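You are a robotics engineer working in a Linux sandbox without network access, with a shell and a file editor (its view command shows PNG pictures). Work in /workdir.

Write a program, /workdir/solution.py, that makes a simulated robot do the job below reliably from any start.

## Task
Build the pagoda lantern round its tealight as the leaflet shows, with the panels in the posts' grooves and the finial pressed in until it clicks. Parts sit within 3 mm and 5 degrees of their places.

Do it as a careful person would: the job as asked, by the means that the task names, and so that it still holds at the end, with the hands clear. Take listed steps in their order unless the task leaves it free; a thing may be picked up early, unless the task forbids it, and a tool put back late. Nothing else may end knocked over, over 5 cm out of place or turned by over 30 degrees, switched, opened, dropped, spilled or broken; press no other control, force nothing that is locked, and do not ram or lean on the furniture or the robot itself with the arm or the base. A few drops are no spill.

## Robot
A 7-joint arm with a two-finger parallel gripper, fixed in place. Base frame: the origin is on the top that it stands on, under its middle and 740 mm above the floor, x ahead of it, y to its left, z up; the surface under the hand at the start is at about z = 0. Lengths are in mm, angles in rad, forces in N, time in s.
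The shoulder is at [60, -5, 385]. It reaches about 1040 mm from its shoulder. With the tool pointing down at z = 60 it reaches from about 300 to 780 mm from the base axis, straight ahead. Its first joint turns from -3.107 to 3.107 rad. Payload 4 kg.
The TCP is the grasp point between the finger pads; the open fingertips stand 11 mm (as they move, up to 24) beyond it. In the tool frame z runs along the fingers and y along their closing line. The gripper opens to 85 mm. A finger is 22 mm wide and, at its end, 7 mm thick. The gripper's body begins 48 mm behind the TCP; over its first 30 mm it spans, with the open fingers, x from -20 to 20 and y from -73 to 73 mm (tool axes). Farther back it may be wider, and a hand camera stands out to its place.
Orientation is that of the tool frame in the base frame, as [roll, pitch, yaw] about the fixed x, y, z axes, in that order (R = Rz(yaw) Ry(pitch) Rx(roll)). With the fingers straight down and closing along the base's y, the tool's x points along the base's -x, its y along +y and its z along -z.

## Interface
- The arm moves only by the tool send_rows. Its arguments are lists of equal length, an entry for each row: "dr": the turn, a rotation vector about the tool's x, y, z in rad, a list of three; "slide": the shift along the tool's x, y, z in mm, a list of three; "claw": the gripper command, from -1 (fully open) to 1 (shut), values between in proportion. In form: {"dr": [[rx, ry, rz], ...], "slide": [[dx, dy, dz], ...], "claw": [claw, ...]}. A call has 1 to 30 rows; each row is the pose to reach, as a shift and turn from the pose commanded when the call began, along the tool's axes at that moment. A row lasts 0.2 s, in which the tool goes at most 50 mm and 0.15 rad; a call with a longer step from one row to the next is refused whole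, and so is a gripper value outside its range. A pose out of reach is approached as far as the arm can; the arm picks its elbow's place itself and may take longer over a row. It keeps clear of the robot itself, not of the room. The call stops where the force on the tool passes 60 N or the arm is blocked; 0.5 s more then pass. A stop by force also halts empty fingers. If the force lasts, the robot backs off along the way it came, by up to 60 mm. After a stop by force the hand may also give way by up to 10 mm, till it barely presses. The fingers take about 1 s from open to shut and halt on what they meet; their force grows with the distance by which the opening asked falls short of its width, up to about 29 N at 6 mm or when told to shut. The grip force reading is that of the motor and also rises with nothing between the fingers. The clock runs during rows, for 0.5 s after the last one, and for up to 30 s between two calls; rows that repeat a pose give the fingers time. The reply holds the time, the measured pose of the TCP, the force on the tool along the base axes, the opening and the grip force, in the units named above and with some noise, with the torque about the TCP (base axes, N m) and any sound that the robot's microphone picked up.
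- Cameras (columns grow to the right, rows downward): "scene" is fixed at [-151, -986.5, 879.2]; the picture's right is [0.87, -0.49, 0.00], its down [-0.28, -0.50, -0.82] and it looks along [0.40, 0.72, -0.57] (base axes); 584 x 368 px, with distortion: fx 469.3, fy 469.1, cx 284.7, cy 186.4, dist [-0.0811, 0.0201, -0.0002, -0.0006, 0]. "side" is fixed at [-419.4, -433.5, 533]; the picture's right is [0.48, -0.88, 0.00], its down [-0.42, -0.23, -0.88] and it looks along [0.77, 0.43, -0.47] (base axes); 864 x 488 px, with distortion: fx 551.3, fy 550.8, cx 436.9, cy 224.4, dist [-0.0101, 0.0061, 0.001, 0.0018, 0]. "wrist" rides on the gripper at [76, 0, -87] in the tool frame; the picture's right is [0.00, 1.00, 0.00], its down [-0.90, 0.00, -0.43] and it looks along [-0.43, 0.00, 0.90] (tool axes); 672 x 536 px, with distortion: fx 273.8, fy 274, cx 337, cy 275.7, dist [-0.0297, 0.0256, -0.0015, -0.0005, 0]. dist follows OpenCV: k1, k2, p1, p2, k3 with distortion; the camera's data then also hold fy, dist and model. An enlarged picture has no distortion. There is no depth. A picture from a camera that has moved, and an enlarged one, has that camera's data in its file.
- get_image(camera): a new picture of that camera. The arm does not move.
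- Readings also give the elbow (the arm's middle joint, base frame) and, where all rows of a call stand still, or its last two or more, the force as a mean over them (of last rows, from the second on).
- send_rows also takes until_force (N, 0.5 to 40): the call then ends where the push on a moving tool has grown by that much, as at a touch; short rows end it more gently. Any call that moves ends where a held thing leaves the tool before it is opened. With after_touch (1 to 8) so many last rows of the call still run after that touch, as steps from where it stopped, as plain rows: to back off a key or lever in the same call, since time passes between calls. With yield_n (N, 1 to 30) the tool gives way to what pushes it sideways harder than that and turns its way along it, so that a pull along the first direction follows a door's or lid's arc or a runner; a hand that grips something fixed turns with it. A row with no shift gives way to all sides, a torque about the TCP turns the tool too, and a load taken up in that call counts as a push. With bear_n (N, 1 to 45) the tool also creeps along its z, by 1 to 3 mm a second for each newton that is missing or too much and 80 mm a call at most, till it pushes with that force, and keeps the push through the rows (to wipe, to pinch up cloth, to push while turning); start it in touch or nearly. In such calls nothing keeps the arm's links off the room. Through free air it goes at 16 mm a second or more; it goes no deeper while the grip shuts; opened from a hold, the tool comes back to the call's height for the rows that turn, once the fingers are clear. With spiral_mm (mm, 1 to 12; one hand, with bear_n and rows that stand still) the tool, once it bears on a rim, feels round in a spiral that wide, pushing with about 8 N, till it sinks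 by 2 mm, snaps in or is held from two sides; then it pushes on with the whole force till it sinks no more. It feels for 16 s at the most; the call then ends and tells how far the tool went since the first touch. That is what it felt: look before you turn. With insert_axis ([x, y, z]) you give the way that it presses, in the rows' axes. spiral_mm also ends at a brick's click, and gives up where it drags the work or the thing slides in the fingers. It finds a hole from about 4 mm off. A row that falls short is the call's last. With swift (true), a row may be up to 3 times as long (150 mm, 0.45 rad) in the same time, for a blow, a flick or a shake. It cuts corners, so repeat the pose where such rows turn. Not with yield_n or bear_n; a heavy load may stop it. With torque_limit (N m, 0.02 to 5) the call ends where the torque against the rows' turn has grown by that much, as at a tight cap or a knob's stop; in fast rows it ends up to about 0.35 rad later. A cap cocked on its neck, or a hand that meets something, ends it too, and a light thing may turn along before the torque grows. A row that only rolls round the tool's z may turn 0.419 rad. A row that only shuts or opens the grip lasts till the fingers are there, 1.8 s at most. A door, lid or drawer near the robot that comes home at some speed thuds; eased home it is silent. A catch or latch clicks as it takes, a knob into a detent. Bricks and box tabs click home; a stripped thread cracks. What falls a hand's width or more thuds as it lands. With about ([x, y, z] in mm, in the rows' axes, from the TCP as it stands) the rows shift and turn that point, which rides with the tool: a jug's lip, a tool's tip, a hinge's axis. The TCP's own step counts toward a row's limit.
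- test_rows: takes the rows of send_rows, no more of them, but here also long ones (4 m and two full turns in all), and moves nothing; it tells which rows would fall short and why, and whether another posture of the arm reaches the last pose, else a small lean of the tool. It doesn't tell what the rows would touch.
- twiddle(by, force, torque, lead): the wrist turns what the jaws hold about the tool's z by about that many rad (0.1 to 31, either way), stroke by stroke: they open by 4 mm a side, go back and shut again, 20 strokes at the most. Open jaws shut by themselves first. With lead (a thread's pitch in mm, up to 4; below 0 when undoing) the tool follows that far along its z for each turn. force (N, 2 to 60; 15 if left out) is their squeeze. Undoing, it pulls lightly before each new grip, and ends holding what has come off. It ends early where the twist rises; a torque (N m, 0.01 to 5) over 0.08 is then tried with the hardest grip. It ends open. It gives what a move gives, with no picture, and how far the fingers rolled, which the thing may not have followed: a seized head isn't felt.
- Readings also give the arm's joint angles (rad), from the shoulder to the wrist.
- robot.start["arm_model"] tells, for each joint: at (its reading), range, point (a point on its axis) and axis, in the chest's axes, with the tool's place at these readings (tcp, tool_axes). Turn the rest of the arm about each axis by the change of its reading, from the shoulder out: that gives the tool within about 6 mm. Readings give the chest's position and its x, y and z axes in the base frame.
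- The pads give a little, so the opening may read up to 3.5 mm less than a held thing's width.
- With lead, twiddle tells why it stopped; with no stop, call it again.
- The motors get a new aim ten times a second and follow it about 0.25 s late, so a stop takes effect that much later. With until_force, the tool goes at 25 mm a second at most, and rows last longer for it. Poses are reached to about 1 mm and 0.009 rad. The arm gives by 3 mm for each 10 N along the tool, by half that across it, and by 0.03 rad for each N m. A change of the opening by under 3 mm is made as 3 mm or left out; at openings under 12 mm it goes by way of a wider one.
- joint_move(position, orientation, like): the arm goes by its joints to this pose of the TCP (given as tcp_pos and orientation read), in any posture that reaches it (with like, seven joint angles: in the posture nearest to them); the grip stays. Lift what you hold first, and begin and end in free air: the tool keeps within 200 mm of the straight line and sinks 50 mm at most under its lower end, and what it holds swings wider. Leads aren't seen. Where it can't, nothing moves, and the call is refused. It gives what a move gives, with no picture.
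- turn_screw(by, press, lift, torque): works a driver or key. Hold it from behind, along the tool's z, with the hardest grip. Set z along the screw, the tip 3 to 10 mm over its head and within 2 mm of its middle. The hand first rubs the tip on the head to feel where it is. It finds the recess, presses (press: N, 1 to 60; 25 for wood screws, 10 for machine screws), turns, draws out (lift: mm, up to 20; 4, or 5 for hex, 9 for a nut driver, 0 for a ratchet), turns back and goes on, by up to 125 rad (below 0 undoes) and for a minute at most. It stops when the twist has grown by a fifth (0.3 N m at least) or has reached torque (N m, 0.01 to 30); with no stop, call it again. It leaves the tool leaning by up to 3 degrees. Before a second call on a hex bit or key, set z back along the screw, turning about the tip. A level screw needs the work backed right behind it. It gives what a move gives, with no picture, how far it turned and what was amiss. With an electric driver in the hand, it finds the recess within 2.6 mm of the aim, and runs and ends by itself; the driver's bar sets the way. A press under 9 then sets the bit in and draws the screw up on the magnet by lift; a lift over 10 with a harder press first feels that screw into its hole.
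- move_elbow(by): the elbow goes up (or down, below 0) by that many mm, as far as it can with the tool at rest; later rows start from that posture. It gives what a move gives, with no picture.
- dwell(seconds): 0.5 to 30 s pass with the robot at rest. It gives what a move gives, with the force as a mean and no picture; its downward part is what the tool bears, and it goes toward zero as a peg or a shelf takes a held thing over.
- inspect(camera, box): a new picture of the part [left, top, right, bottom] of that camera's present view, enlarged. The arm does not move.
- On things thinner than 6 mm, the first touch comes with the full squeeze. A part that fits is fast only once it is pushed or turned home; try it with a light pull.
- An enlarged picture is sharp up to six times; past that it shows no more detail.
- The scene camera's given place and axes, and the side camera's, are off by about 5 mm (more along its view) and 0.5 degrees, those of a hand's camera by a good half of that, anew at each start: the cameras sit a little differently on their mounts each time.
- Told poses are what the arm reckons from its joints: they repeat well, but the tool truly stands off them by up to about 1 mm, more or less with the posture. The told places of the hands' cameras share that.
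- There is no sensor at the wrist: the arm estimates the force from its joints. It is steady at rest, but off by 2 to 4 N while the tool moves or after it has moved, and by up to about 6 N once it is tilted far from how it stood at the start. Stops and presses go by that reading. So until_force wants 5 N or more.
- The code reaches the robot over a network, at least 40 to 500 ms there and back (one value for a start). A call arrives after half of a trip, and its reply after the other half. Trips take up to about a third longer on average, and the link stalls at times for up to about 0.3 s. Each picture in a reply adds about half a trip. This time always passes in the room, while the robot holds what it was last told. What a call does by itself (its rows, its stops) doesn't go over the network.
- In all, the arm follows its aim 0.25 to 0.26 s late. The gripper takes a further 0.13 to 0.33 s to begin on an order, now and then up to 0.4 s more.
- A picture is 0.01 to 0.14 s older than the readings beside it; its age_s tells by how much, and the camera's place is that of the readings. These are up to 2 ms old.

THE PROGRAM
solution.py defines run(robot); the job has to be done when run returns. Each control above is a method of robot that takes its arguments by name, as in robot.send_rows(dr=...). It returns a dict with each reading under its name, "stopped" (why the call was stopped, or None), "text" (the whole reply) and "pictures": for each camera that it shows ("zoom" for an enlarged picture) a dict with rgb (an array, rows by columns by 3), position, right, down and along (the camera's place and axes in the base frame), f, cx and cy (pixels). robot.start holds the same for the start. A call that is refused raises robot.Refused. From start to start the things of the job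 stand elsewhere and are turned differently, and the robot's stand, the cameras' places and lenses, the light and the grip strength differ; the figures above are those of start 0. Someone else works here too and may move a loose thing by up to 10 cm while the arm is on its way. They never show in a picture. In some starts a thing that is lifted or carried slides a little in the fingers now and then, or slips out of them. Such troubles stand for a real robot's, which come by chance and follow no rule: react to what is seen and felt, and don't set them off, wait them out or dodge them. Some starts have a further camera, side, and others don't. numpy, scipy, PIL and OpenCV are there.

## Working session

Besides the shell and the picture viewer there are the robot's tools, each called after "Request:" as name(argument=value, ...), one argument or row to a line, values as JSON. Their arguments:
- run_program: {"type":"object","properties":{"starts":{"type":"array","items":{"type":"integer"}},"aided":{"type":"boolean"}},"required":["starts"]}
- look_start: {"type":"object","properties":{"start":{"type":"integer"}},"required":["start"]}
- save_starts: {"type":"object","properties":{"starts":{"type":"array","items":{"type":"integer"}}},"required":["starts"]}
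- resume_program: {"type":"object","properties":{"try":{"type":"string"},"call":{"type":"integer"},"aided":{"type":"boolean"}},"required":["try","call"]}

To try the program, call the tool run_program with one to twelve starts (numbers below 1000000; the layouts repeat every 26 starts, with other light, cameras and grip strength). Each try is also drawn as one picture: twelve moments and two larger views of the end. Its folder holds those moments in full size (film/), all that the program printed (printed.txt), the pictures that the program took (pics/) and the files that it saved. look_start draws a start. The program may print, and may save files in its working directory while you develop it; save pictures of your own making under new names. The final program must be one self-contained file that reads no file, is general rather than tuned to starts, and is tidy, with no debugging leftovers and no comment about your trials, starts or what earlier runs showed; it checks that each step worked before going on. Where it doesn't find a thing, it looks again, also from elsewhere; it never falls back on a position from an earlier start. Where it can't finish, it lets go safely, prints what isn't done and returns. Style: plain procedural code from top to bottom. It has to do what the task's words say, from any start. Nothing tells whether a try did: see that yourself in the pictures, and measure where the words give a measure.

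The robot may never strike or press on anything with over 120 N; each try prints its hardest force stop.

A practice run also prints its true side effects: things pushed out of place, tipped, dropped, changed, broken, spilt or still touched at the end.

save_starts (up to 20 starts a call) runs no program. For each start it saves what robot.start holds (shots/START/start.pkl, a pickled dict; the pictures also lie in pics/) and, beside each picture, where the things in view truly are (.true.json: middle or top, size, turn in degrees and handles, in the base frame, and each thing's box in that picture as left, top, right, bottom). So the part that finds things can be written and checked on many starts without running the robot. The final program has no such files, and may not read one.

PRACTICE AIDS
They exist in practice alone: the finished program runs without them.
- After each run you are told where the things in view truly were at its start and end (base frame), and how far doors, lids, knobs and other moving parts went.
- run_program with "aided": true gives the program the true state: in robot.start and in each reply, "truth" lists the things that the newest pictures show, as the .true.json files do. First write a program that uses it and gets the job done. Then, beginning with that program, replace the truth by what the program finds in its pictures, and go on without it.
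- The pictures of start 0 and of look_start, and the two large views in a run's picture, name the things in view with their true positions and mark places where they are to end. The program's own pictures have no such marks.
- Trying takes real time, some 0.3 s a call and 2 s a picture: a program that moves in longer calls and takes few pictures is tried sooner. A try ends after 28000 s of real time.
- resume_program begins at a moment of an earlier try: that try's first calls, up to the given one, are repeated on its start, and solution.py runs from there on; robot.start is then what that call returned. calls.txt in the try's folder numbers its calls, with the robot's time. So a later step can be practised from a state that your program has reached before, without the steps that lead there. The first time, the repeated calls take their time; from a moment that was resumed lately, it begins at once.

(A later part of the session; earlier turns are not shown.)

```bash
cd /workdir; cat dev/src/10_base.py dev/src/20_models.py dev/src/30_vision.py
```

```text
"""Build the pagoda lantern: tealight, posts, panels, large roof, upper storey, small roof, finial.

Lengths are in mm and angles in degrees unless a name says otherwise. A pose is a 4 x 4 matrix in
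the base frame. A part's own frame has its origin in the middle of its foot and z upward.
"""
import cv2
import numpy as np
from scipy import ndimage, optimize
from scipy.spatial.transform import Rotation

S = {}


# ---------------------------------------------------------------- poses

def pose(x=0.0, y=0.0, z=0.0, yaw=0.0, pitch=0.0, roll=0.0):
    T = np.eye(4)
    T[:3, :3] = Rotation.from_euler('xyz', [roll, pitch, yaw], degrees=True).as_matrix()
    T[:3, 3] = x, y, z
    return T


def twist(d):
    """The pose of a shift d[:3] and a rotation vector d[3:] in rad."""
    T = np.eye(4)
    T[:3, :3] = Rotation.from_rotvec(d[3:]).as_matrix()
    T[:3, 3] = d[:3]
    return T


def untwist(T):
    return np.r_[T[:3, 3], Rotation.from_matrix(T[:3, :3]).as_rotvec()]


def inv(T):
    return np.linalg.inv(T)


def apply(T, points):
    return np.asarray(points, float) @ T[:3, :3].T + T[:3, 3]


def shifted(T, d):
    T = T.copy()
    T[:3, 3] += d
    return T


def raised(T, dz):
    return shifted(T, (0, 0, dz))


def heading(v):
    return float(np.degrees(np.arctan2(v[1], v[0])))


def wrap(angle, period=360.0):
    return (angle + period / 2) % period - period / 2


def norm(v):
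    return np.linalg.norm(v, axis=-1)


def tilt(T):
    return float(np.degrees(np.arccos(np.clip(T[2, 2], -1, 1))))


def hand_pose(point, yaw, lean):
    """Fingers down, the camera's side toward yaw; a positive lean lowers the camera's side."""
    return pose(*point, yaw, lean, 180)


# ---------------------------------------------------------------- the kit's shapes
# An edge is a row: point, direction, the normals of its two faces, its rounding, and its kind.
# PLAIN edges show as a change of shade, OUTLINE edges also change colour where they bound the
# part in the picture, and RIM edges always change colour toward their second face.

PLAIN, OUTLINE, RIM = 0, 1, 2
X, Y, Z = np.eye(3)

PLINTH_TOP, SOCKET_AT, SOCKET_FLOOR, RECESS_FLOOR = 24.0, 44.1, 8.0, 19.0
POST_LENGTH, PANEL_WIDTH, PANEL_HEIGHT = 116.0, 79.0, 98.0
RACK_FLOOR, RACK_TOP = 8.0, 26.0
FINIAL_BALL = np.array([0.0, 0.0, 22.0])


def edge(points, face_a, face_b, kind, step=2.0, rounding=0.0):
    points = np.array(points, float)
    along = np.r_[0, np.cumsum(norm(np.diff(points, axis=0)))]
    count = max(1, int(round(along[-1] / step)))
    ends = np.array([np.interp(np.linspace(0, along[-1], count + 1), along, c) for c in points.T]).T
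    way = np.diff(ends, axis=0)
    rest = np.r_[face_a, face_b, rounding, kind]
    return np.hstack([(ends[1:] + ends[:-1]) / 2, way / norm(way)[:, None], np.tile(rest, (count, 1))])


def repeated(rows, times):
    """The edges together with their copies turned round the part's axis."""
    rows = np.vstack(rows)
    copies = []
    for k in range(times):
        copy = rows.copy()
        copy[:, :12] = apply(pose(yaw=360.0 * k / times), rows[:, :12].reshape(-1, 3)).reshape(-1, 12)
        copies.append(copy)
    return np.vstack(copies)


def moved(rows, d):
    return rows + np.r_[d, np.zeros(11)]


def square(half, z, face_a, face_b, kind, step=2.0, rounding=0.0):
    end = half - 0.8
    return repeated([edge([(half, -end, z), (half, end, z)], face_a, face_b, kind, step, rounding)], 4)


def circle(radius, z, face_a, face_b, kind, count, rounding=0.0):
    return repeated([edge([(radius, -0.1, z), (radius, 0.1, z)], face_a, face_b, kind, 1, rounding)], count)


def block(half_x, half_y, low, high, x=0.0, y=0.0):
    """A box as its middle and half sizes."""
    return np.array([x, y, (low + high) / 2, half_x, half_y, (high - low) / 2])


def plinth_model():
    socket = moved(square(8.5, PLINTH_TOP, Z, -X, RIM, 1.5), (SOCKET_AT, SOCKET_AT, 0))
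    return dict(edges=np.vstack([square(68, PLINTH_TOP, Z, X, RIM, 3), repeated([socket], 4),
                                 circle(20.15, PLINTH_TOP, Z, -X, RIM, 40)]),
                solids=[block(68, 68, 0, PLINTH_TOP)], colour='pale', turns=4)


def tealight_model(top=17.0, radius=19.0):
    return dict(edges=np.vstack([circle(radius, top, Z, X, OUTLINE, 72), circle(radius, 0, -Z, X, OUTLINE, 72)]),
                solids=[block(13.4, 13.4, 0, top), block(3, 3, top, 33)],
                hull=[block(19, 8, 0, top), block(8, 19, 0, top), block(15, 15, 0, top), block(4, 4, top, 33)],
                colour='pale', turns=0)


def post_model(rounding=0.9):
    rows = [edge([(8, 8, 2), (8, 8, POST_LENGTH - 2)], X, Y, OUTLINE, 2.5, rounding)]
    for z, face in ((POST_LENGTH, Z), (0, -Z)):
        for s in (1, -1):
            rows.append(edge([(8, 3 * s, z), (8, 7 * s, z)], face, X, OUTLINE, 0.7, rounding))
            rows.append(edge([(4.8, 2 * s, z), (7, 2 * s, z)], face, -s * Y, PLAIN, 0.8, rounding))
        rows.append(edge([(4.05, -1.5, z), (4.05, 1.5, z)], face, X, PLAIN, 0.75))
    corners = [block(2.6, 2.6, 0.4, POST_LENGTH - 0.4, 5 * a, 5 * b) for a in (1, -1) for b in (1, -1)]
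    return dict(edges=repeated(rows, 4), solids=corners + [block(4, 4, 0, POST_LENGTH)],
                hull=[block(8, 8, 0, POST_LENGTH)], colour='navy', turns=4)


def panel_model():
    w, h, t = PANEL_WIDTH / 2, PANEL_HEIGHT, 1.5
    rows = []
    for z, face in ((h, Z), (0, -Z)):
        rows.append(edge([(1 - w, t, z), (w - 1, t, z)], face, Y, OUTLINE, 2))
        rows.append(edge([(w, -1.1, z), (w, 1.1, z)], face, X, OUTLINE, 0.3))
    for s in (1, -1):
        rows.append(edge([(w, s * t, 1), (w, s * t, h - 1)], X, s * Y, OUTLINE, 2.5))
    return dict(edges=repeated(rows, 2), solids=[block(w, t, 0, h)], colour='pale', turns=2)


def roof_model(half, eave, sweep, neck, top, collar, hole, flare, lip, bevel=0.6, power=3.0):
    """half, eave, sweep: the eaves' half width, height and rise at the corners; neck, top, collar:
    the collar's foot, top and half width; hole, flare: its opening's half width and chamfer."""
    u = np.linspace(-0.98, 0.98, 25)
    line = np.c_[np.full(25, half), half * u, eave + sweep * np.abs(u) ** power]
    rows = [edge(line, Z, X, RIM, half / 25),
            edge([(collar, collar, neck + 1), (collar, collar, top - 1)], X, Y, PLAIN, 2)]
    edges = np.vstack([repeated(rows, 4), square(collar, top, Z, X, PLAIN, collar / 8, bevel),
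                       square(collar, neck, X, X, PLAIN, collar / 6),
                       square(hole, top - flare, Z, -X, RIM, max(hole / 8, 0.8))])
    steps = [block(collar + f * (half - collar), collar + f * (half - collar), eave - 2, eave + g * (neck - eave))
             for f, g in ((0.15, 0.7), (0.35, 0.4), (0.6, 0.15))]
    opening = hole + flare
    walls = [block((collar - opening) / 2, collar - 0.3, neck, top - 0.3, s * (collar + opening) / 2 - 0.3 * s)
             for s in (1, -1)]
    walls += [w[[1, 0, 2, 4, 3, 5]] for w in walls]
    return dict(edges=edges, solids=steps + walls + [block(half - 0.5, half - 0.5, eave - 2.5, eave - 0.5)],
                hull=steps + [block(half, half, eave - 3, eave + sweep), block(collar, collar, 0, top),
                              block(lip, lip, 0, eave)], colour='pale', turns=4)


def storey_model(bevel=1.2):
    slope = (X + Z) / np.sqrt(2)
    rows = [edge([(21, 21, 2.5), (21, 21, 47.5)], X, Y, OUTLINE)]
    rings = [square(21 - bevel, 50, Z, slope, OUTLINE), square(21, 50 - bevel, slope, X, OUTLINE),
             square(21 - bevel, 0, -Z, slope * (1, 1, -1), OUTLINE), square(21, bevel, slope * (1, 1, -1), X, OUTLINE)]
    return dict(edges=np.vstack([repeated(rows, 4)] + rings),
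                solids=[block(21, 21, bevel, 50 - bevel), block(21 - bevel, 21 - bevel, 0, 50)],
                colour='pale', turns=4)


def finial_model():
    """The finial is turned on a lathe: its outline is that of a chain of balls (height, radius)."""
    balls = [(3.2, 3.7), (5, 4), (6.5, 4), (8, 4), (9.5, 4), (FINIAL_BALL[2], 11), (36.3, 6.7),
             (41.5, 3.6), (43, 2.9), (44.5, 2.1), (46.5, 1.1)]
    return dict(edges=np.vstack([circle(8, 12, -Z, X, OUTLINE, 36), circle(3, 0, -Z, X, OUTLINE, 16)]),
                balls=np.array(balls, float), solids=[block(5.6, 5.6, 12, 15)],
                hull=[block(4, 4, 0, 12), block(9, 9, 12, 31), block(5, 5, 31, 47)], colour='gold', turns=0)


MODELS = {'plinth': plinth_model(), 'tealight': tealight_model(), 'post': post_model(), 'panel': panel_model(),
          'large roof': roof_model(78, 11, 8.5, 39, 54, 27, 21.5, 0.6, 58.5, 0.0),
          'upper storey': storey_model(),
          'small roof': roof_model(52, 10, 6, 31, 45, 12, 4.25, 1.7, 27.5, 0.3),
          'finial': finial_model()}
KIT = {'plinth': 1, 'large roof': 1, 'small roof': 1, 'panel': 4, 'post': 4, 'upper storey': 1, 'tealight': 1, 'finial': 1}


# ---------------------------------------------------------------- pictures

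def camera_pose(raw):
    T = np.eye(4)
    T[:3, :3] = Rotation.from_matrix(np.array([raw['right'], raw['down'], raw['along']]).T).as_matrix()
    T[:3, 3] = raw['position']
    return T


def picture(raw, on_hand):
    """A picture without distortion, with the hand's pose and opening if it rode on the hand."""
    rgb, f = np.ascontiguousarray(raw['rgb'], np.uint8), float(raw['f'])
    if raw.get('dist') is not None:
        given = np.array([[f, 0, raw['cx']], [0, raw.get('fy', f), raw['cy']], [0, 0, 1]])
        wanted = np.array([[f, 0, raw['cx']], [0, f, raw['cy']], [0, 0, 1]])
        maps = cv2.initUndistortRectifyMap(given, np.array(raw['dist'], float), None, wanted, rgb.shape[1::-1], cv2.CV_32FC1)
        rgb = cv2.remap(rgb, *maps, cv2.INTER_LINEAR, borderMode=cv2.BORDER_REPLICATE)
    pic = dict(rgb=rgb.astype(np.float32), f=f, centre=np.array([raw['cx'], raw['cy']], float),
               told=camera_pose(raw), hand=None)
    if on_hand:
        pic.update(hand=pic['told'] @ inv(S['told mount']), gap=S['gap'])
    return pic


def eye(pic):
    return pic['told'] if pic['hand'] is None else pic['hand'] @ S['mount']


def project(pic, points):
    local = apply(inv(eye(pic)), points)
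    depth = np.maximum(local[..., 2:], 1e-3)
    return local[..., :2] / depth * pic['f'] + pic['centre']


def within(pic, uv, border=0):
    height, width = pic['rgb'].shape[:2]
    return ((uv[..., 0] >= border) & (uv[..., 0] <= width - 1 - border)
            & (uv[..., 1] >= border) & (uv[..., 1] <= height - 1 - border))


def lookup(image, uv):
    u = np.clip(np.rint(uv[..., 0]), 0, image.shape[1] - 1).astype(np.intp)
    v = np.clip(np.rint(uv[..., 1]), 0, image.shape[0] - 1).astype(np.intp)
    return image[v, u]


def step_up(value, low, high):
    return np.clip((value - low) / (high - low), 0, 1)


def tones(pic):
    """Warmth and yellowness of each pixel, measured against the table's wood."""
    if 'tones' not in pic:
        r, g, b = np.log(cv2.GaussianBlur(pic['rgb'], (0, 0), 0.7) + 6).transpose(2, 0, 1)
        red, blue = pic.get('wood') or S['wood']
        pic['tones'] = (r - b - red - blue, (g - b - blue) - 1.25 * (r - g - red))
    return pic['tones']


def colour(pic, name):
    """How much each pixel looks like that colour, from 0 to 1."""
    if name not in pic:
        warmth, yellow = tones(pic)
        if name == 'pale':
            found = step_up(warmth, 0.0, -0.45)
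        elif name == 'blue':
            found = step_up(yellow, -0.02, -0.12) * step_up(warmth, -0.5, -0.7)
        elif name == 'navy':
            found = step_up(yellow, -0.08, -0.3) * step_up(warmth, 0.0, -0.3)
        else:
            found = step_up(yellow, 0.12, 0.3) * step_up(warmth, -0.35, -0.1)
        pic[name] = found.astype(np.float32)
    return pic[name]


def fingertip(gap):
    """How far the fingertips stand beyond the TCP at that opening."""
    return float(np.sqrt(57.5 ** 2 - (gap / 2 - 5.7) ** 2) - 33.2)


def hand_boxes(gap):
    tip, inner = fingertip(gap), gap / 2
    boxes = [block(38, 40, -145, -70), block(20, 40, -75, -47)]
    for s in (1, -1):
        boxes += [block(11, 3.75, tip - 37.5, tip, y=s * (inner + 3.75)),
                  block(9, 4, tip - 37.5, tip - 6, y=s * (inner + 10)),
                  block(19.5, 16, -75, tip - 37, y=s * (inner + 16.5)),
                  block(14, 20, -90, tip - 45, y=s * min(inner + 26, 53))]
    return boxes


def corners(boxes):
    signs = np.array([(a, b, c) for a in (-1, 1) for b in (-1, 1) for c in (-1, 1)])
    return boxes[:, None, :3] + boxes[:, None, 3:] * signs


def fill_box(image, pic, box, value):
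    """Paint a box, given by its corners, into an image of the picture's size."""
    if (apply(inv(eye(pic)), box)[:, 2] > 5).all():
        cv2.fillConvexPoly(image, cv2.convexHull(np.rint(project(pic, box)).astype(np.int32)), float(value))
    return image


def unmasked(pic):
    """1 where the picture shows the room and 0 where it shows the hand or the robot's stand."""
    mask = np.ones(pic['rgb'].shape[:2], np.float32)
    for box in corners(np.array(STAND)):
        fill_box(mask, pic, np.minimum(box, (1e3, 1e3, 300)), 0)
    if pic['hand'] is not None:
        for box in apply(pic['hand'], corners(np.array(hand_boxes(pic['gap'])[1:]) + (0, 0, 0, 2, 2, 2))):
            fill_box(mask, pic, box, 0)
    return mask


def hidden(origin, points, T, boxes, margin):
    """Which points are hidden from the origin by these boxes, which stand at pose T."""
    if not len(points) or not len(boxes):
        return np.zeros(len(points), bool)
    back, boxes = inv(T), np.array(boxes)
    start = apply(back, origin)
    way = (apply(back, points) - start)[:, None]
    way = np.where(np.abs(way) < 1e-9, 1e-9, way)
    half = np.maximum(boxes[:, 3:] + margin, 0.05)
    a, b = (boxes[:, :3] - half - start) / way, (boxes[:, :3] + half - start) / way
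    enter, leave = np.minimum(a, b).max(axis=2), np.maximum(a, b).min(axis=2)
    return ((enter < leave) & (enter < 1) & (leave > 0)).any(axis=1)


def in_sight(pic, points, others=()):
    """Which points the picture shows, with the hand and the other things (pose, boxes) in the way."""
    origin = eye(pic)[:3, 3]
    seen = within(pic, project(pic, points), 4)
    if pic['hand'] is not None:
        seen[seen] = ~hidden(origin, points[seen], pic['hand'], hand_boxes(pic['gap']), 0.4)
    for T, boxes in others:
        seen[seen] = ~hidden(origin, points[seen], T, boxes, 0.5)
    return seen


# ---------------------------------------------------------------- fitting a shape to pictures

def ball_outlines(balls, origin):
    """Points, outward normals and directions of the outline of a chain of balls on the z axis."""
    rows = []
    for z, radius in balls:
        view = origin - z * Z
        distance = norm(view)
        view = view / distance
        a = np.cross(view, X if abs(view[0]) < 0.9 else Y)
        a /= norm(a)
        angle = np.linspace(0, 2 * np.pi, int(8 + 5 * radius), endpoint=False)[:, None]
        out = np.cos(angle) * a + np.sin(angle) * np.cross(view, a)
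        rows.append(np.hstack([z * Z + radius * (out + view * radius / distance), out, np.cross(view, out)]))
    return np.vstack(rows).reshape(-1, 3, 3).transpose(1, 0, 2)


def contour(pic, model, T, others=()):
    """The model's edges as the picture should show them: the points in the part's frame, their
    pixels, their normals in the picture (outward), and whether the colour changes across them."""
    origin = apply(inv(T), eye(pic)[:3, 3])
    rows = model['edges']
    point, way, face_a, face_b, rounding, kind = *rows[:, :12].reshape(-1, 4, 3).transpose(1, 0, 2), *rows[:, 12:].T
    view = origin - point
    view /= norm(view)[:, None]
    facing_a, facing_b = (face_a * view).sum(axis=1), (face_b * view).sum(axis=1)
    bounding = (facing_a > 0) != (facing_b > 0)
    across = np.cross(way, view)
    across /= norm(across)[:, None] + 1e-9
    between = face_a + face_b
    out = np.where(((kind == RIM) & ~bounding)[:, None], face_b - face_a, between)
    across *= np.where((across * out).sum(axis=1) < 0, -1, 1)[:, None]
    bulge = np.where(bounding[:, None], across, between / norm(between)[:, None])
    point = point + rounding[:, None] * (bulge - between)
    coloured = (kind == RIM) | ((kind == OUTLINE) & bounding)
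    keep = ((facing_a > 0) | (facing_b > 0)) & (np.abs((way * view).sum(axis=1)) < 0.99)
    point, way, across, coloured = point[keep], way[keep], across[keep], coloured[keep]
    if 'balls' in model:
        more, out, along = ball_outlines(model['balls'], origin)
        point, way, across = np.vstack([point, more]), np.vstack([way, along]), np.vstack([across, out])
        coloured = np.r_[coloured, np.ones(len(more), bool)]
        ray = (point - origin) / norm(point - origin)[:, None]
        miss = norm(np.cross(model['balls'][:, :1] * Z - origin, ray[:, None]))
        keep = (miss > model['balls'][:, 1] - 0.1).all(axis=1)
        point, way, across, coloured = point[keep], way[keep], across[keep], coloured[keep]
    keep = ~hidden(origin, point + 0.15 * across, np.eye(4), model['solids'], -0.1)
    keep &= in_sight(pic, apply(T, point), others)
    point, way, across, coloured = point[keep], way[keep], across[keep], coloured[keep]
    uv = project(pic, apply(T, point))
    along = project(pic, apply(T, point + 0.1 * way)) - uv
    normal = along[:, ::-1] * (1, -1) / (norm(along)[:, None] + 1e-12)
    normal *= np.where(((project(pic, apply(T, point + 0.1 * across)) - uv) * normal).sum(axis=1) < 0, -1, 1)[:, None]
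    return point, uv, normal, coloured


def pixel_motion(pic, T, points):
    """How the points' pixels move with a small shift and turn of the frame T that they are given in."""
    C = inv(eye(pic)) @ T
    local = apply(C, points)
    moves = np.concatenate([np.tile(np.eye(3), (len(points), 1, 1)), np.cross(np.eye(3), points[:, None])], axis=1)
    moves = moves @ C[:3, :3].T
    depth = local[:, None, 2:]
    return (pic['f'] * (moves[..., :2] - local[:, None, :2] * moves[..., 2:] / depth) / depth).transpose(0, 2, 1)


def edge_offsets(pic, uv, normal, reach):
    """How far along each normal the nearest clear edge lies, in pixels, and how strong it is."""
    steps = np.arange(-np.ceil(reach) - 3, np.ceil(reach) + 3.1, 0.5)
    profile = 0
    for side in (-1.2, 0, 1.2):
        at = (uv[:, None] + steps[:, None] * normal[:, None] + side * normal[:, None, ::-1] * (1, -1)).astype(np.float32)
        profile = profile + cv2.remap(pic['rgb'], at[..., 0], at[..., 1], cv2.INTER_LINEAR, borderMode=cv2.BORDER_REPLICATE) / 3
    slope = norm(ndimage.gaussian_filter1d(profile, 1.4, axis=1, order=1, mode='nearest')) * 2
    peak = (slope[:, 1:-1] >= slope[:, :-2]) & (slope[:, 1:-1] > slope[:, 2:]) & (np.abs(steps[1:-1]) <= reach)
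    merit = np.where(peak, slope[:, 1:-1] * np.exp(-(steps[1:-1] / reach) ** 2), 0)
    best, row = merit.argmax(axis=1) + 1, np.arange(len(uv))
    before, at, after = slope[row, best - 1], slope[row, best], slope[row, best + 1]
    offset = steps[best] + 0.25 * np.clip((after - before) / (2 * at - before - after + 1e-6), -1, 1)
    return offset, np.where(merit.max(axis=1) > 0, at, 0)


def edge_energy(pic, blur):
    key = ('energy', blur)
    if key not in pic:
        smooth = cv2.GaussianBlur(pic['rgb'], (0, 0), 0.8)
        gx, gy = cv2.Sobel(smooth, -1, 1, 0, scale=1 / 8), cv2.Sobel(smooth, -1, 0, 1, scale=1 / 8)
        xx, xy, yy = (gx * gx).sum(axis=2), (gx * gy).sum(axis=2), (gy * gy).sum(axis=2)
        field = np.dstack([xx - yy, 2 * xy]) / (xx + yy + 60)[..., None]
        pic[key] = cv2.GaussianBlur(field, (0, 0), blur) * np.float32(np.hypot(blur, 1.5) / 1.5)
    return pic[key]


def search(pics, model, frame, local, spread, others):
    """The frame near this one at which the edges and colour borders of the part that stands at
    local in it agree best with the pictures."""
    rng = np.random.default_rng(0)
    centre, width = np.zeros(6), spread.copy()
    for _ in range(4):
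        tries = centre + rng.uniform(-2, 2, (2500, 6)) * width
        tries[0] = centre
        merit, samples = np.zeros(len(tries)), 0
        now = frame @ twist(centre)
        for pic in pics:
            point, uv, normal, coloured = contour(pic, model, now @ local, others)
            some = rng.permutation(len(point))[:160]
            if len(some) < 6:
                continue
            point, uv, normal, coloured = point[some], uv[some], normal[some], coloured[some]
            motion = pixel_motion(pic, now, apply(local, point))
            blur = float(np.clip(np.round(0.3 * np.median(norm(np.einsum('nij,ni->nj', motion, normal) * width))), 1, 6))
            at = (uv + np.tensordot(tries - centre, motion, (1, 2))).astype(np.float32)
            double = np.c_[normal[:, 0] ** 2 - normal[:, 1] ** 2, 2 * normal[:, 0] * normal[:, 1]]
            merit += np.minimum((lookup(edge_energy(pic, blur), at) * double).sum(axis=2), 1).sum(axis=1)
            paint = cv2.GaussianBlur(colour(pic, model['colour']), (0, 0), 0.6 * blur)
            out = normal[coloured] * (1 + blur)
            merit += 1.5 * (lookup(paint, at[:, coloured] - out) - lookup(paint, at[:, coloured] + out)).sum(axis=1)
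            samples += len(some)
        centre = tries[np.argmax(merit / max(samples, 1) - 0.008 * ((tries / spread) ** 2).sum(axis=1))]
        width = width * 0.42
    return frame @ twist(centre)


def fit(pics, name, T, prior, spread, others=(), coarse=True):
    """Fit a part to pictures. spread says how far it may be from T, as three shifts and three
    turns of the frame prior. Gives its pose, the share of its edges that were found, and the
    information matrix of that frame."""
    model, local = MODELS[name], inv(prior) @ T
    spread = np.r_[spread[:3], np.radians(spread[3:])]
    frame = search(pics, model, prior, local, spread, others) if coarse else prior
    share, information = 0.0, np.diag(spread ** -2)
    for reach in (4, 3, 2.5, 2, 2):
        rows, offsets, strengths = [], [], []
        for pic in pics:
            point, uv, normal, _ = contour(pic, model, frame @ local, others)
            if len(point):
                offset, strength = edge_offsets(pic, uv, normal, reach)
                rows.append(np.einsum('nij,ni->nj', pixel_motion(pic, frame, apply(local, point)), normal))
                offsets.append(offset)
                strengths.append(strength)
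        if sum(map(len, rows)) < 12:
            return T, 0.0, information
        rows, offsets, strengths = np.vstack(rows), np.concatenate(offsets), np.concatenate(strengths)
        trust, away, change = step_up(strengths, 3, 16), untwist(inv(prior) @ frame), np.zeros(6)
        for scale in (reach, 0.5 * reach, 0.35 * reach):
            weight = trust / (1 + ((offsets - rows @ change) / scale) ** 2) ** 2
            information = rows.T @ (rows * weight[:, None]) + np.diag(spread ** -2)
            change = np.linalg.solve(information, rows.T @ (weight * offsets) - away / spread ** 2)
        frame = frame @ twist(change)
        share = float(np.mean((np.abs(offsets - rows @ change) < 1.0) & (strengths > 5)))
    return frame @ local, share, information
```

```bash
cd /workdir; cat dev/src/40_room.py dev/src/50_arm.py
```

```text
# ---------------------------------------------------------------- the room

CELL, MAP_CORNER, MAP_CELLS = 10.0, np.array([-400.0, -900.0, 0.0]), (140, 180, 29)
STAND = [block(98, 177, 68, 101, 22, 43), block(50, 50, 0, 440, 60, 0), block(48, 48, 0, 1200, -35, 180),
         block(108, 50, 0, 68), block(50, 108, 0, 68), block(85, 85, 0, 68)]


def grid_points(step, z=0.0):
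    """A grid over the mapped part of the room, indexed by x, then y."""
    xs, ys = (MAP_CORNER[i] + np.arange(0, MAP_CELLS[i] * CELL, step) for i in (0, 1))
    return np.stack(np.meshgrid(xs, ys, [z], indexing='ij'), axis=-1)[:, :, 0]


def wood_colour(pic):
    """The colour of the table in front of the robot, as this camera shows it."""
    ground = grid_points(CELL).reshape(-1, 3)
    ground = ground[(ground[:, 0] > 180) & (norm(ground) < 520)]
    ground = ground[in_sight(pic, ground)]
    r, g, b = np.log(lookup(cv2.GaussianBlur(pic['rgb'], (0, 0), 1.5), project(pic, ground)) + 6).T
    warm = r - b > np.percentile(r - b, 80) - 0.25
    return float(np.median((r - g)[warm])), float(np.median((g - b)[warm]))


def bare(pic):
    """Pixels that show wood: the table, a rack or the floor."""
    if 'bare' not in pic:
        warmth = tones(pic)[0]
        wood = (cv2.GaussianBlur(warmth, (0, 0), 1.0) > -0.3).astype(np.uint8)
        wood = cv2.morphologyEx(wood, cv2.MORPH_OPEN, np.ones((3, 3), np.uint8))
        count, labels, stats, _ = cv2.connectedComponentsWithStats(wood, connectivity=4)
        pic['bare'] = ((stats[:, cv2.CC_STAT_AREA] > 900) & (np.arange(count) > 0))[labels]
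    return pic['bare']


def map_walls(pics):
    """The distance of each map cell from the edge of the region in which wood was seen."""
    ground = grid_points(CELL)
    for pic in pics:
        uv = project(pic, ground)
        S['table'] |= within(pic, uv, 2) & lookup(bare(pic), uv)
    seen = ndimage.binary_opening(S['table'], np.ones((4, 4))) | (norm(ground) < 120)
    room = np.zeros(seen.shape, np.uint8)
    cv2.fillConvexPoly(room, cv2.convexHull(cv2.findNonZero(seen.astype(np.uint8))), 1)
    S['walls'] = ndimage.distance_transform_edt(room) * CELL - CELL


def hull(name):
    return np.array(MODELS[name].get('hull', MODELS[name]['solids']))


def carve(pics):
    """Free the map's cells through which a picture shows wood or a known part."""
    for pic in pics:
        cells = np.argwhere(S['filled'])
        points = MAP_CORNER + cells * CELL
        reach = np.where(bare(pic), 1e6, 0).astype(np.float32)
        origin = eye(pic)[:3, 3]
        for thing in S['things']:
            for box in apply(thing['pose'], corners(hull(thing['name']) + (0, 0, 0, 5, 5, 3))):
                reach = np.maximum(reach, fill_box(np.zeros_like(reach), pic, box, norm(box - origin).max() + 15))
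        reach *= unmasked(pic)
        uv = project(pic, points)
        free = within(pic, uv, 2) & (norm(points - origin) < lookup(cv2.erode(reach, np.ones((3, 3))), uv))
        S['filled'][tuple(cells[free].T)] = False
    solid = np.pad(ndimage.binary_opening(S['filled'], np.ones((2, 2, 2))), ((0, 0), (0, 0), (0, 10)))
    S['distance'] = (ndimage.distance_transform_edt(~solid) * CELL).astype(np.float32)


def box_distance(points, T, boxes):
    beyond = np.abs(apply(inv(T), points)[..., None, :] - boxes[:, :3]) - boxes[:, 3:]
    return (norm(np.maximum(beyond, 0)) + np.minimum(beyond.max(axis=-1), 0)).min(axis=-1)


def room_at(points, radii, skip=()):
    """How much room balls at these points have, less a margin for how well each obstacle is known."""
    cells = np.moveaxis((points - MAP_CORNER) / CELL, -1, 0)
    room = np.minimum(ndimage.map_coordinates(S['distance'], cells, order=1, mode='nearest') - 14,
                      ndimage.map_coordinates(S['walls'], cells[:2], order=1, mode='nearest') - 10)
    room = np.minimum(room, points[..., 2] + 4)
    near = norm(points[..., :2] - (20, 50)) < 290 + radii
    room[near] = np.minimum(room[near], box_distance(points[near], np.eye(4), np.array(STAND)) - 5)
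    solids = [(thing['pose'], hull(thing['name'])) for thing in S['things'] if not any(thing is s for s in skip)]
    for T, boxes in solids + S['racks']:
        near = norm(points - T[:3, 3]) < 160 + radii
        room[near] = np.minimum(room[near], box_distance(points[near], T, boxes))
    return np.minimum(room - radii, 40)


# ---------------------------------------------------------------- the arm

SHOULDER, UPPER_ARM, FOREARM, HAND = np.array([60.0, 0.0, 385.0]), 421.0, 314.0, 309.5
FLIP, FINGER_BALLS = np.diag([1.0, -1.0, -1.0]), 32


def posture(hands):
    """Joint angles in rad with the elbow up, the wrist's distance from the shoulder, and the elbow."""
    wrist = hands[:, :3, 3] - HAND * hands[:, :3, 2] - SHOULDER
    span = norm(wrist)
    d = np.clip(span, 150, UPPER_ARM + FOREARM - 1)
    q = np.zeros((len(hands), 7))
    q[:, 0] = np.arctan2(wrist[:, 1], wrist[:, 0])
    q[:, 3] = np.arccos((d * d - UPPER_ARM ** 2 - FOREARM ** 2) / (2 * UPPER_ARM * FOREARM))
    q[:, 1] = np.arccos(wrist[:, 2] / span) - np.arcsin(FOREARM * np.sin(q[:, 3]) / d)
    M = Rotation.from_euler('yz', np.c_[q[:, 1] + q[:, 3], q[:, 0]]).inv().as_matrix() @ hands[:, :3, :3]
    q[:, 4] = -np.arctan2(M[:, 1, 2], M[:, 0, 2])
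    q[:, 5] = np.arccos(np.clip(M[:, 2, 2], -1, 1))
    q[:, 6] = -np.arctan2(-M[:, 2, 1], M[:, 2, 0])
    return q, span, SHOULDER + Rotation.from_euler('yz', q[:, [1, 0]]).apply(UPPER_ARM * Z)


def slack(hands):
    """How far these poses are from the arm's limits, in mm or about that; below 0 is out of reach."""
    q, span, _ = posture(hands)
    angles = np.min([2.0 - q[:, 5], q[:, 5] - 0.2, 2.9 - np.abs(q[:, 6]), 2.3 - np.abs(q[:, 4]), 2.4 - np.abs(q[:, 0])], axis=0)
    return np.minimum(np.minimum(span - 255, 728 - span), 100 * angles)


def hand_balls(gap):
    """The hand as balls (x, y, z, radius) in the tool's frame; the fingers' ends come first."""
    tip, inner = fingertip(gap), gap / 2
    balls = [(x, s * (inner + 3.7), tip - z, 3.7) for s in (1, -1) for x in (-7.6, 0, 7.6) for z in (3.4, 13, 23, 33)]
    balls += [(x, s * (inner + 8), tip - z, 6) for s in (1, -1) for x in (-4, 4) for z in (14, 27)]
    for s in (1, -1):
        balls += [(x, s * (inner + y), tip - z, 11) for x in (-9, 9) for y, z in ((11, 46), (21, 50))]
        balls += [(0, s * min(inner + 28, 54), -52, 21), (0, s * 50, -78, 22), (62, s * 25, -150, 26)]
    balls += [(0, 0, -68, 21), (0, 0, -105, 43), (80, 0, -100, 23), (52, 0, -112, 20), (-42, 0, -110, 20)]
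    return np.array(balls + [(0, 0, z, 48) for z in (-145, -190, -235, -275, -HAND)])


def part_balls(name, grip):
    """A held part as small balls along the edges of its hull, in the tool's frame."""
    points = []
    for box in hull(name):
        axes = [np.linspace(-half, half, 2 + int(half / 16)) for half in box[3:]]
        grid = np.stack(np.meshgrid(*axes), axis=-1).reshape(-1, 3)
        points.append(box[:3] + grid[(np.abs(grid) > box[3:] - 0.01).sum(axis=1) >= 2])
    points = apply(grip, np.vstack(points))
    return np.c_[points, np.zeros(len(points))]


def clearance(hands, balls, skip=()):
    """The least room of the hand's balls and the forearm at each of these poses."""
    elbow = posture(hands)[2]
    wrist = hands[:, :3, 3] - HAND * hands[:, :3, 2]
    points = balls[:, :3] @ hands[:, :3, :3].transpose(0, 2, 1) + hands[:, None, :3, 3]
    along = (elbow - SHOULDER)[:, None] / UPPER_ARM
    nearest = SHOULDER + along * np.clip(((points - SHOULDER) * along).sum(axis=2), 0, UPPER_ARM)[..., None]
    own = (norm(points - nearest) - balls[:, 3] - 55).min(axis=1)
    forearm = wrist[:, None] + np.linspace(0.2, 1, 5)[:, None] * (elbow - wrist)[:, None]
    room = room_at(np.concatenate([points, forearm], axis=1), np.r_[balls[:, 3], np.full(5, 50.0)], skip)
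    return np.minimum(room.min(axis=1), own)


def note(reply):
    S['hand'] = pose(*reply['tcp_pos'], *np.degrees(reply['orientation'])[::-1])
    S['gap'], S['reply'] = reply['finger_gap'], reply
    return reply['stopped']


def follow(hands, **options):
    """Move through poses that lie a row apart. Gives the reason if the move was stopped."""
    hands = list(hands)
    while hands:
        hands[:1] = line(S['hand'], hands[0], 45, 0.14)
        rows = np.array([untwist(inv(S['hand']) @ T) for T in hands[:30]])
        count = int(np.argmax(np.r_[norm(rows[:, 3:]) > 2.6, True]))
        rows, hands = rows[:count], hands[count:]
        stopped = note(S['robot'].send_rows(dr=rows[:, 3:].tolist(), slide=rows[:, :3].tolist(),
                                            claw=[S['claw']] * count, **options))
        if stopped:
            return stopped
    return None


def line(start, end, step=30.0, turn=0.12):
    d = untwist(inv(start) @ end)
    count = int(max(1, np.ceil(norm(d[:3]) / step), np.ceil(norm(d[3:]) / turn)))
    return np.array([start @ twist(d * (k + 1) / count) for k in range(count)])


def go(end, step=30.0, **options):
    return follow(line(S['hand'], end, step), **options)


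def set_gap(gap):
    S['claw'] = float(np.clip(1 - gap / 42.5, -1, 1))
    follow([S['hand']])


def polar(T):
    """A pose as bearing and distance from the shoulder, height, two tilts and a spin."""
    bearing = heading(T[:3, 3] - SHOULDER)
    R = pose(yaw=-bearing)[:3, :3] @ T[:3, :3] @ FLIP
    axis = np.cross(Z, R[:, 2])
    swing = axis / (norm(axis) + 1e-12) * tilt(R)
    spin = heading(Rotation.from_rotvec(-swing, degrees=True).apply(R[:, 0]))
    return np.array([bearing, norm(T[:2, 3] - SHOULDER[:2]), T[2, 3], swing[0], swing[1], spin])


def from_polar(c):
    zero = np.zeros(len(c))
    turn = Rotation.from_rotvec(c[:, :1] * Z, degrees=True)
    hands = np.tile(np.eye(4), (len(c), 1, 1))
    hands[:, :3, :3] = (turn * Rotation.from_rotvec(np.c_[c[:, 3:5], zero], degrees=True)
                        * Rotation.from_rotvec(c[:, 5:] * Z, degrees=True)).as_matrix() @ FLIP
    hands[:, :3, 3] = turn.apply(np.c_[c[:, 1], zero, c[:, 2]]) + SHOULDER * (1, 1, 0)
    return hands


def lifted(c, height, pull, keep):
    """That pose raised to the height, drawn in, with less tilt, and brought within reach."""
    c = np.r_[c[0], c[1] - pull, max(c[2], height), keep * c[3:5], c[5]]
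    rise = c[2] + HAND * np.cos(np.radians(norm(c[3:5]))) - SHOULDER[2]
    c[1] = np.clip(c[1] + HAND * np.sin(np.radians(c[4])), 290, np.sqrt(705 ** 2 - rise ** 2)) - HAND * np.sin(np.radians(c[4]))
    return c


def path_through(stops):
    rows = [stops[0][None]]
    for a, b in zip(stops, stops[1:]):
        d = b - a
        shift = norm(np.r_[np.radians(d[0]) * max(a[1], b[1]), d[1:3]])
        turn = abs(d[0] + d[5]) + np.radians(max(norm(a[3:5]), norm(b[3:5]))) * abs(d[0]) + norm(d[3:5])
        count = int(np.ceil(max(shift / 32, turn / 7, abs(d[0]) / 7, abs(d[5]) / 7)))
        rows.append(a + d * np.arange(1, count + 1)[:, None] / max(count, 1))
    return from_polar(np.vstack(rows))


def route(start, end, balls, skip=()):
    """A path of rows between two poses that keeps clear of everything, or None."""
    a, b = polar(start), polar(end)
    lowest = 150 + (balls[:, 2] + balls[:, 3]).max()
    options = [[a, b]] if norm(start[:3, 3] - end[:3, 3]) < 130 or min(a[2], b[2]) > lowest else []
    for pull, first in ((0, 0), (0, 70), (100, 0), (100, 70), (200, 0), (200, 130), (300, 30)):
        for height in np.arange(lowest, lowest + 190, 45):
            for keep in ((0, 1) if max(norm(a[3:5]), norm(b[3:5])) > 8 else (0,)):
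                options.append([a, a + (0, 0, first, 0, 0, 0), lifted(a, max(height, a[2] + first), pull, keep),
                                lifted(b, max(height, b[2] + first), pull, keep), b + (0, 0, first, 0, 0, 0), b])
    best, best_score = None, -np.inf
    for stops in options:
        hands = path_through(stops)
        limits = slack(hands)
        if limits.min() < min(0, limits[0]) - 1 or np.abs(np.diff(posture(hands)[0], axis=0)).max(initial=0) > 1:
            continue
        fine = np.concatenate([hands, hands[1:]])
        fine[len(hands):, :3, 3] = (hands[1:, :3, 3] + hands[:-1, :3, 3]) / 2
        room = clearance(fine, balls, skip)
        wanted = np.minimum(room[0] + 0.15 * norm(fine[:, :3, 3] - start[:3, 3]),
                            room[len(hands) - 1] + 0.15 * norm(fine[:, :3, 3] - end[:3, 3]))
        score = (room - np.minimum(wanted, 22)).min()
        if score > -3:
            return hands[1:]
        if score > best_score and room.min() > min(2, room[0] - 1):
            best, best_score = hands[1:], score
    return best


def load_balls():
    """The balls of the hand as it is now, with what it holds, and the things that they leave out."""
    held = S['held']
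    if held is None:
        return hand_balls(max(S['gap'], 42.5 * (1 - S['claw']))), ()
    return np.vstack([hand_balls(S['gap']), part_balls(held['name'], S['grip'])]), (held,)


def travel(end):
    """Go to a pose by a clear route. False if there is none or the arm did not get there."""
    hands = route(S['hand'], end, *load_balls())
    if hands is None:
        return False
    return not follow(hands) and norm(S['hand'][:3, 3] - end[:3, 3]) < 10


def straighten():
    """Bring the elbow back up over the hand, which stays where it is."""
    like = posture(S['hand'][None])[0][0]
    if abs(S['reply']['joint angles'][2]) > 0.35:
        try:
            note(S['robot'].joint_move(position=S['reply']['tcp_pos'], orientation=S['reply']['orientation'], like=like.tolist()))
        except S['robot'].Refused:
            pass


def draw_in():
    """From where the hand stands at first, go up and inward and unwind the wrist."""
    here, wrist = polar(S['hand']), np.degrees(S['reply']['joint angles'][6])
    here[5] = wrist + wrap(here[5] - wrist)
    there = np.r_[here[0], min(here[1], 400), max(here[2], 380), 0, 0, np.clip(here[5], -110, 110)]
    follow(path_through([here, there])[1:])
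    straighten()
```

```bash
cd /workdir; cat dev/src/55_spot.py dev/src/60_find.py
```

```text
# ---------------------------------------------------------------- finding parts in wide pictures
# How a part may rest: its pose, how far a turn changes its looks, and a level slice through it
# as its colour, its height, the half sizes of its outline and those of a hole in it.

RESTS = {
    'plinth': [(pose(), 90, 'pale', 24, (68, 68), (15, 15))],
    'tealight': [(pose(), 0, 'pale', 15, (17, 17), (0, 0))],
    'post': [(pose(z=RACK_FLOOR), 0, 'navy', 105, (8, 8), (0, 0))],
    'panel': [(pose(z=RACK_FLOOR), 180, 'pale', 102, (39, 3), (0, 0))],
    'large roof': [(pose(), 90, 'blue', 14, (76, 76), (22, 22))],
    'upper storey': [(pose(), 90, 'pale', 48, (21, 21), (0, 0))],
    'small roof': [(pose(), 90, 'blue', 12, (50, 50), (10, 10))],
    'finial': [(pose(-21.2, 0, 16.7, pitch=105), 180, 'gold', 10, (17, 8), (0, 0))]}
SLICE = 2.5


def level_slice(pics, paint, z):
    """How much each place at that height shows the colour, as a mean over the pictures."""
    size = int(MAP_CELLS[1] * CELL / SLICE), int(MAP_CELLS[0] * CELL / SLICE)
    total, count = np.zeros(size[::-1], np.float32), np.zeros(size[::-1], np.float32)
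    plane = np.array([[0, SLICE, MAP_CORNER[0]], [SLICE, 0, MAP_CORNER[1]], [0, 0, z], [0, 0, 1]])
    for pic in pics:
        lens = np.array([[pic['f'], 0, pic['centre'][0]], [0, pic['f'], pic['centre'][1]], [0, 0, 1]])
        to_pixels = lens @ (inv(eye(pic)) @ plane)[:3]
        ahead = np.add.outer(to_pixels[2, 1] * np.arange(size[1]), to_pixels[2, 0] * np.arange(size[0])) + to_pixels[2, 2] > 0
        mask = unmasked(pic)
        both = cv2.warpPerspective(np.dstack([colour(pic, paint) * mask, mask]), to_pixels, size,
                                   flags=cv2.INTER_LINEAR | cv2.WARP_INVERSE_MAP)
        total += both[..., 0] * ahead
        count += both[..., 1] * ahead
    return np.where(count > 0.5, total / np.maximum(count, 0.5), 0.2).astype(np.float32)


def likeness(level, outer, hole, yaw):
    """By how much the colour within the outline passes that beside it and in its hole."""
    reach = int((norm(np.array(outer)) + 16) / SLICE)
    steps = np.arange(-reach, reach + 1) * SLICE
    local = np.stack(np.meshgrid(steps, steps, indexing='ij'), axis=-1) @ pose(yaw=yaw)[:2, :2]
    beyond = np.abs(local) - outer
    in_hole = (np.abs(local) < hole).all(axis=2)
    zones = [(beyond <= 0).all(axis=2) & ~in_hole] + [in_hole] * (hole[0] > 0)
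    zones += [(beyond[..., 1 - i] <= 3) & (beyond[..., i] > 3) & (beyond[..., i] < 13) & (s * local[..., i] > 0)
              for i in (0, 1) for s in (1, -1)]
    means = np.array([cv2.filter2D(level, -1, (zone / zone.sum()).astype(np.float32)) for zone in zones])
    return means[0] - 0.6 * means[1:].max(axis=0) - 0.4 * means[1:].mean(axis=0)


def guesses(pics, name, count, near=None, radius=0.0):
    """The poses at which the pictures' colours look most like the part, as (score, pose)."""
    ground = grid_points(SLICE)
    allowed = (norm(ground - SHOULDER * (1, 1, 0)) < 880) & (np.kron(S['walls'], np.ones((4, 4))) > 0)
    if near is not None:
        allowed &= norm(ground[..., :2] - near[:2]) < radius
    for other in S['things']:
        allowed &= box_distance(ground, other['pose'], hull(other['name']) + (0, 0, 0, 0, 0, 200)) > 4
    found = []
    for rest, period, paint, z, outer, hole in RESTS[name]:
        level = level_slice(pics, paint, z)
        yaws = np.arange(0, max(period, 1), 7.5)
        scores = np.array([likeness(level, outer, hole, yaw) for yaw in yaws])
        best = np.where(allowed, scores.max(axis=0), 0)
        for _ in range(count):
            i, j = np.unravel_index(best.argmax(), best.shape)
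            if best[i, j] > 0.12:
                found.append((float(best[i, j]), pose(*ground[i, j], yaws[scores[:, i, j].argmax()]) @ rest))
            best[norm(ground - ground[i, j]) < max(max(outer), 22)] = 0
    return sorted(found, key=lambda guess: -guess[0])[:count]


# ---------------------------------------------------------------- looking

def snap(points=None):
    """A picture from the hand, enlarged to these points if any are given."""
    if points is not None:
        height, width = S['lens']['rgb'].shape[:2]
        uv = np.clip(project(dict(S['lens'], hand=S['hand']), np.reshape(points, (-1, 3))), 0, (width, height))
        half = np.array([width, height]) * np.clip(((np.ptp(uv, axis=0) + 16) / (width, height)).max(), 0.2, 1) / 2
        centre = np.clip((uv.min(axis=0) + uv.max(axis=0)) / 2, half, (width, height) - half)
        if half[0] < 0.45 * width:
            box = np.rint(np.r_[centre - half, centre + half]).astype(int).tolist()
            return picture(S['robot'].inspect(camera='wrist', box=box)['pictures']['zoom'], True)
    return picture(S['robot'].get_image(camera='wrist')['pictures']['wrist'], True)


def outline(name, T, margin=0.0):
    return apply(T, corners(hull(name) + (0, 0, 0, margin, margin, 0))).reshape(-1, 3)


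def aimed(point, distance, yaw, lean):
    """The pose of the hand at which its camera looks at the point from that distance."""
    T = hand_pose((0, 0, 0), yaw, lean)
    camera = T @ S['mount']
    return shifted(T, point - camera[:3, 3] - distance * camera[:3, 2])


def clear_ones(hands, least):
    hands = np.array(hands)
    hands = hands[slack(hands) > 0]
    return hands[clearance(hands, *load_balls()) > least] if len(hands) else hands


def first_clear(hands, least=15.0):
    """Go to the first of these poses that is in reach and clear. False if there is none."""
    return any(travel(T) for T in clear_ones(hands, least)[:4])


def look_down_on(point, distance, spin=0.0):
    """Bring the hand's camera over a point, or as nearly over it as the room allows."""
    bearing = heading(point - SHOULDER)
    views = [(abs(lean + 25) + 0.15 * more + 0.1 * abs(turn), aimed(point, distance + more, bearing + spin + turn, lean))
             for lean in (-25, -15, -35, -5, -45, 5, 15, -55, 25) for more in (0, 60, 120, 190) for turn in (0, 50, -50, 100, -100)]
    return first_clear([T for _, T in sorted(views, key=lambda view: view[0])], 18)


def wide_picture():
    """A picture of all that the hand's camera sees, which also goes into the map."""
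    pic = snap()
    S['wide'].append(pic)
    map_walls([pic])
    carve([pic])
    return pic


def survey():
    """Wide pictures of the table from high above it."""
    pics, side = [], 1 if polar(S['hand'])[0] > 0 else -1
    stations = [(75, 320), (0, 320), (-75, 320), (-62, 540), (-20, 540), (20, 540), (62, 540)]
    for bearing, radius in stations:
        for _ in range(2):
            hands = from_polar(np.array([(side * bearing * share, radius - pull, 380, 0, -22, 0) for share in (1, 0.8, 0.6, 0.4)
                                         for pull in (0, -40, -80, 50, 100, 150) if 300 < radius - pull < 560]))
            hands = clear_ones(hands, 25)[:1]
            if not len(hands) or (pics and norm(hands[0, :3, 3] - S['hand'][:3, 3]) < 60) or not travel(hands[0]):
                break
            straighten()
            pics.append(wide_picture())
            log('survey', polar(S['hand']))
    return pics


def upright(T):
    """The level frame under that pose, turned like it."""
    axis = T[:3, 1] if abs(T[2, 1]) < 0.7 else np.cross(Z, T[:3, 0])
    return pose(*T[:3, 3], heading(axis) - 90)


def middle(thing):
    points = outline(thing['name'], thing['pose'])
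    return (points.min(axis=0) + points.max(axis=0)) / 2


def in_rack(thing):
    return thing['name'] in ('post', 'panel') and not thing.get('built') and tilt(thing['pose']) < 20


def rack_round(thing):
    return upright(thing['pose']), np.array([block(*((27, 27) if thing['name'] == 'post' else (56, 42)), -RACK_FLOOR, RACK_TOP - RACK_FLOOR)])


def in_the_way(thing):
    """The other things, as they may hide this one."""
    others = [(other['pose'], MODELS[other['name']]['solids']) for other in S['things']
              if other is not thing and norm(other['pose'][:2, 3] - thing['pose'][:2, 3]) < 260]
    return others + ([rack_round(thing)] if in_rack(thing) and thing is not S['held'] else [])


def measure(thing, pic, shift, turn, turns=(0,)):
    """Fit a thing that rests on something level. Gives its pose and the share of its edges found."""
    name, frame = thing['name'], upright(thing['pose'])
    frame[:2, 3] = middle(thing)[:2]
    rock = 0.6 if in_rack(thing) else 0.15
    spread = (shift, shift, 0.5, rock, rock, turn if MODELS[name]['turns'] or tilt(thing['pose']) > 20 else 0.01)
    fits = [fit([pic], name, frame @ pose(yaw=a) @ inv(frame) @ thing['pose'], frame @ pose(yaw=a), spread, in_the_way(thing)) for a in turns]
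    return max(fits, key=lambda found: found[1])[:2]


def well_seen(thing):
    """Whether the hand's camera, where it is, has a steep and free view of the thing."""
    view, points = dict(S['lens'], hand=S['hand'], gap=S['gap']), outline(thing['name'], thing['pose'], 10)
    ray = eye(view)[:3, 3] - middle(thing)
    return norm(ray) < 480 and ray[2] > 0.85 * norm(ray) and in_sight(view, points).all()


def examine(name, T):
    """Check a guess in an enlarged picture. Gives the thing, or None if it is something else."""
    thing = dict(name=name, pose=T)
    if not well_seen(thing):
        if not look_down_on(middle(thing), 330):
            return None
        wide_picture()
    pic = snap(outline(name, T, 14))
    turns = {'post': (0, 30, 60), 'finial': (0, 180)}.get(name, (0,))
    thing['pose'], share = measure(thing, pic, 4, 9, turns)
    thing['pose'], share = measure(thing, pic, 1.2, 2.5)
    log('examine', name, desc(T), '->', desc(thing['pose']), share)
    return thing if share > 0.6 else None


def find(name, count, pics, near=None, radius=0.0):
    """Look for that many more parts of a kind, going by these wide pictures. Gives how many are still missing."""
    for score, T in guesses(pics, name, count + 4, near, radius):
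        log('guess', name, score)
        thing = examine(name, T) if count else None
        if thing and all(norm(middle(thing) - middle(other)) > 14 for other in S['things']):
            S['things'].append(thing)
            S['racks'] += [rack_round(thing)] * in_rack(thing)
            count -= 1
    return count


def calibrate(plinth):
    """Find where the hand's camera truly sits, from pictures of the plinth taken from several sides."""
    top, views, taken = raised(plinth['pose'], PLINTH_TOP), [], []
    bearing = heading(top[:3, 3] - SHOULDER)
    for spin, lean in ((0, -25), (110, -25), (110, 10), (0, 15), (-110, 10), (-110, -25)):
        options = [(abs(more) + 0.3 * abs(turn) + 0.3 * distance, aimed(top[:3, 3], distance, bearing + spin + turn, lean + more))
                   for distance in (190, 230, 280, 340) for more in (0, 12, -12, 24, 36) for turn in (0, 30, -30, 60, -60)]
        hands = [T for _, T in sorted(options, key=lambda option: option[0])
                 if all(norm(untwist(inv(T) @ earlier)[3:]) > 0.35 for earlier in taken)]
        if first_clear(hands, 18):
            taken.append(S['hand'])
            pic = snap(outline('plinth', plinth['pose'], 10))
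            T = fit([pic], 'plinth', plinth['pose'], top, (5, 5, 4, 0.5, 0.5, 1.5), in_the_way(plinth))[0]
            T, share, information = fit([pic], 'plinth', T, T @ pose(z=PLINTH_TOP), (20, 20, 20, 5, 5, 5), in_the_way(plinth), False)
            log('calibration view', desc(T), share)
            if share < 0.4:
                return False
            noise = 0.2 * inv(information) + np.diag(np.r_[[0.2] * 3, np.radians([0.04] * 3)] ** 2)
            views.append((pic['hand'], inv(eye(pic)) @ T @ pose(z=PLINTH_TOP), np.linalg.cholesky(inv(noise)).T))
    if len(views) < 3:
        return False
    top = upright(top)
    top[2, 3] = PLINTH_TOP
    spread = np.r_[[3.0] * 3, np.radians([0.4] * 3), 50, 50, 0.6, np.radians([0.15, 0.15, 20])]

    def misfit(x):
        mount, there = S['told mount'] @ twist(x[:6]), top @ twist(x[6:])
        return np.concatenate([root @ untwist(inv(hand @ mount @ seen) @ there) for hand, seen, root in views] + [x / spread])

    x = optimize.least_squares(misfit, np.zeros(12), x_scale=spread, loss='soft_l1', f_scale=2).x
    S['mount'], plinth['pose'] = S['told mount'] @ twist(x[:6]), top @ twist(x[6:]) @ pose(z=-PLINTH_TOP)
    log('mount', x[:3], np.degrees(x[3:6]), 'plinth', desc(plinth['pose']), 'misfit', np.abs(misfit(x)).max())
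    return True


def loose(name):
    return [thing for thing in S['things'] if thing['name'] == name and not thing.get('built') and thing is not S['held']]


def built(name):
    return [thing for thing in S['things'] if thing['name'] == name and thing.get('built')]


def find_again(name, near):
    """Forget where the loose parts of a kind were and look for them anew, first round that point."""
    stale = loose(name)
    S['things'] = [thing for thing in S['things'] if not any(thing is other for other in stale)]
    missing = KIT[name] - len(built(name))
    set_gap(85)
    for spin in (0, 80, -80):
        if missing and near is not None and look_down_on(near, 380, spin):
            missing = find(name, missing, [wide_picture()], near, 330)
    if missing:
        find(name, missing, survey())
    return bool(loose(name))
```

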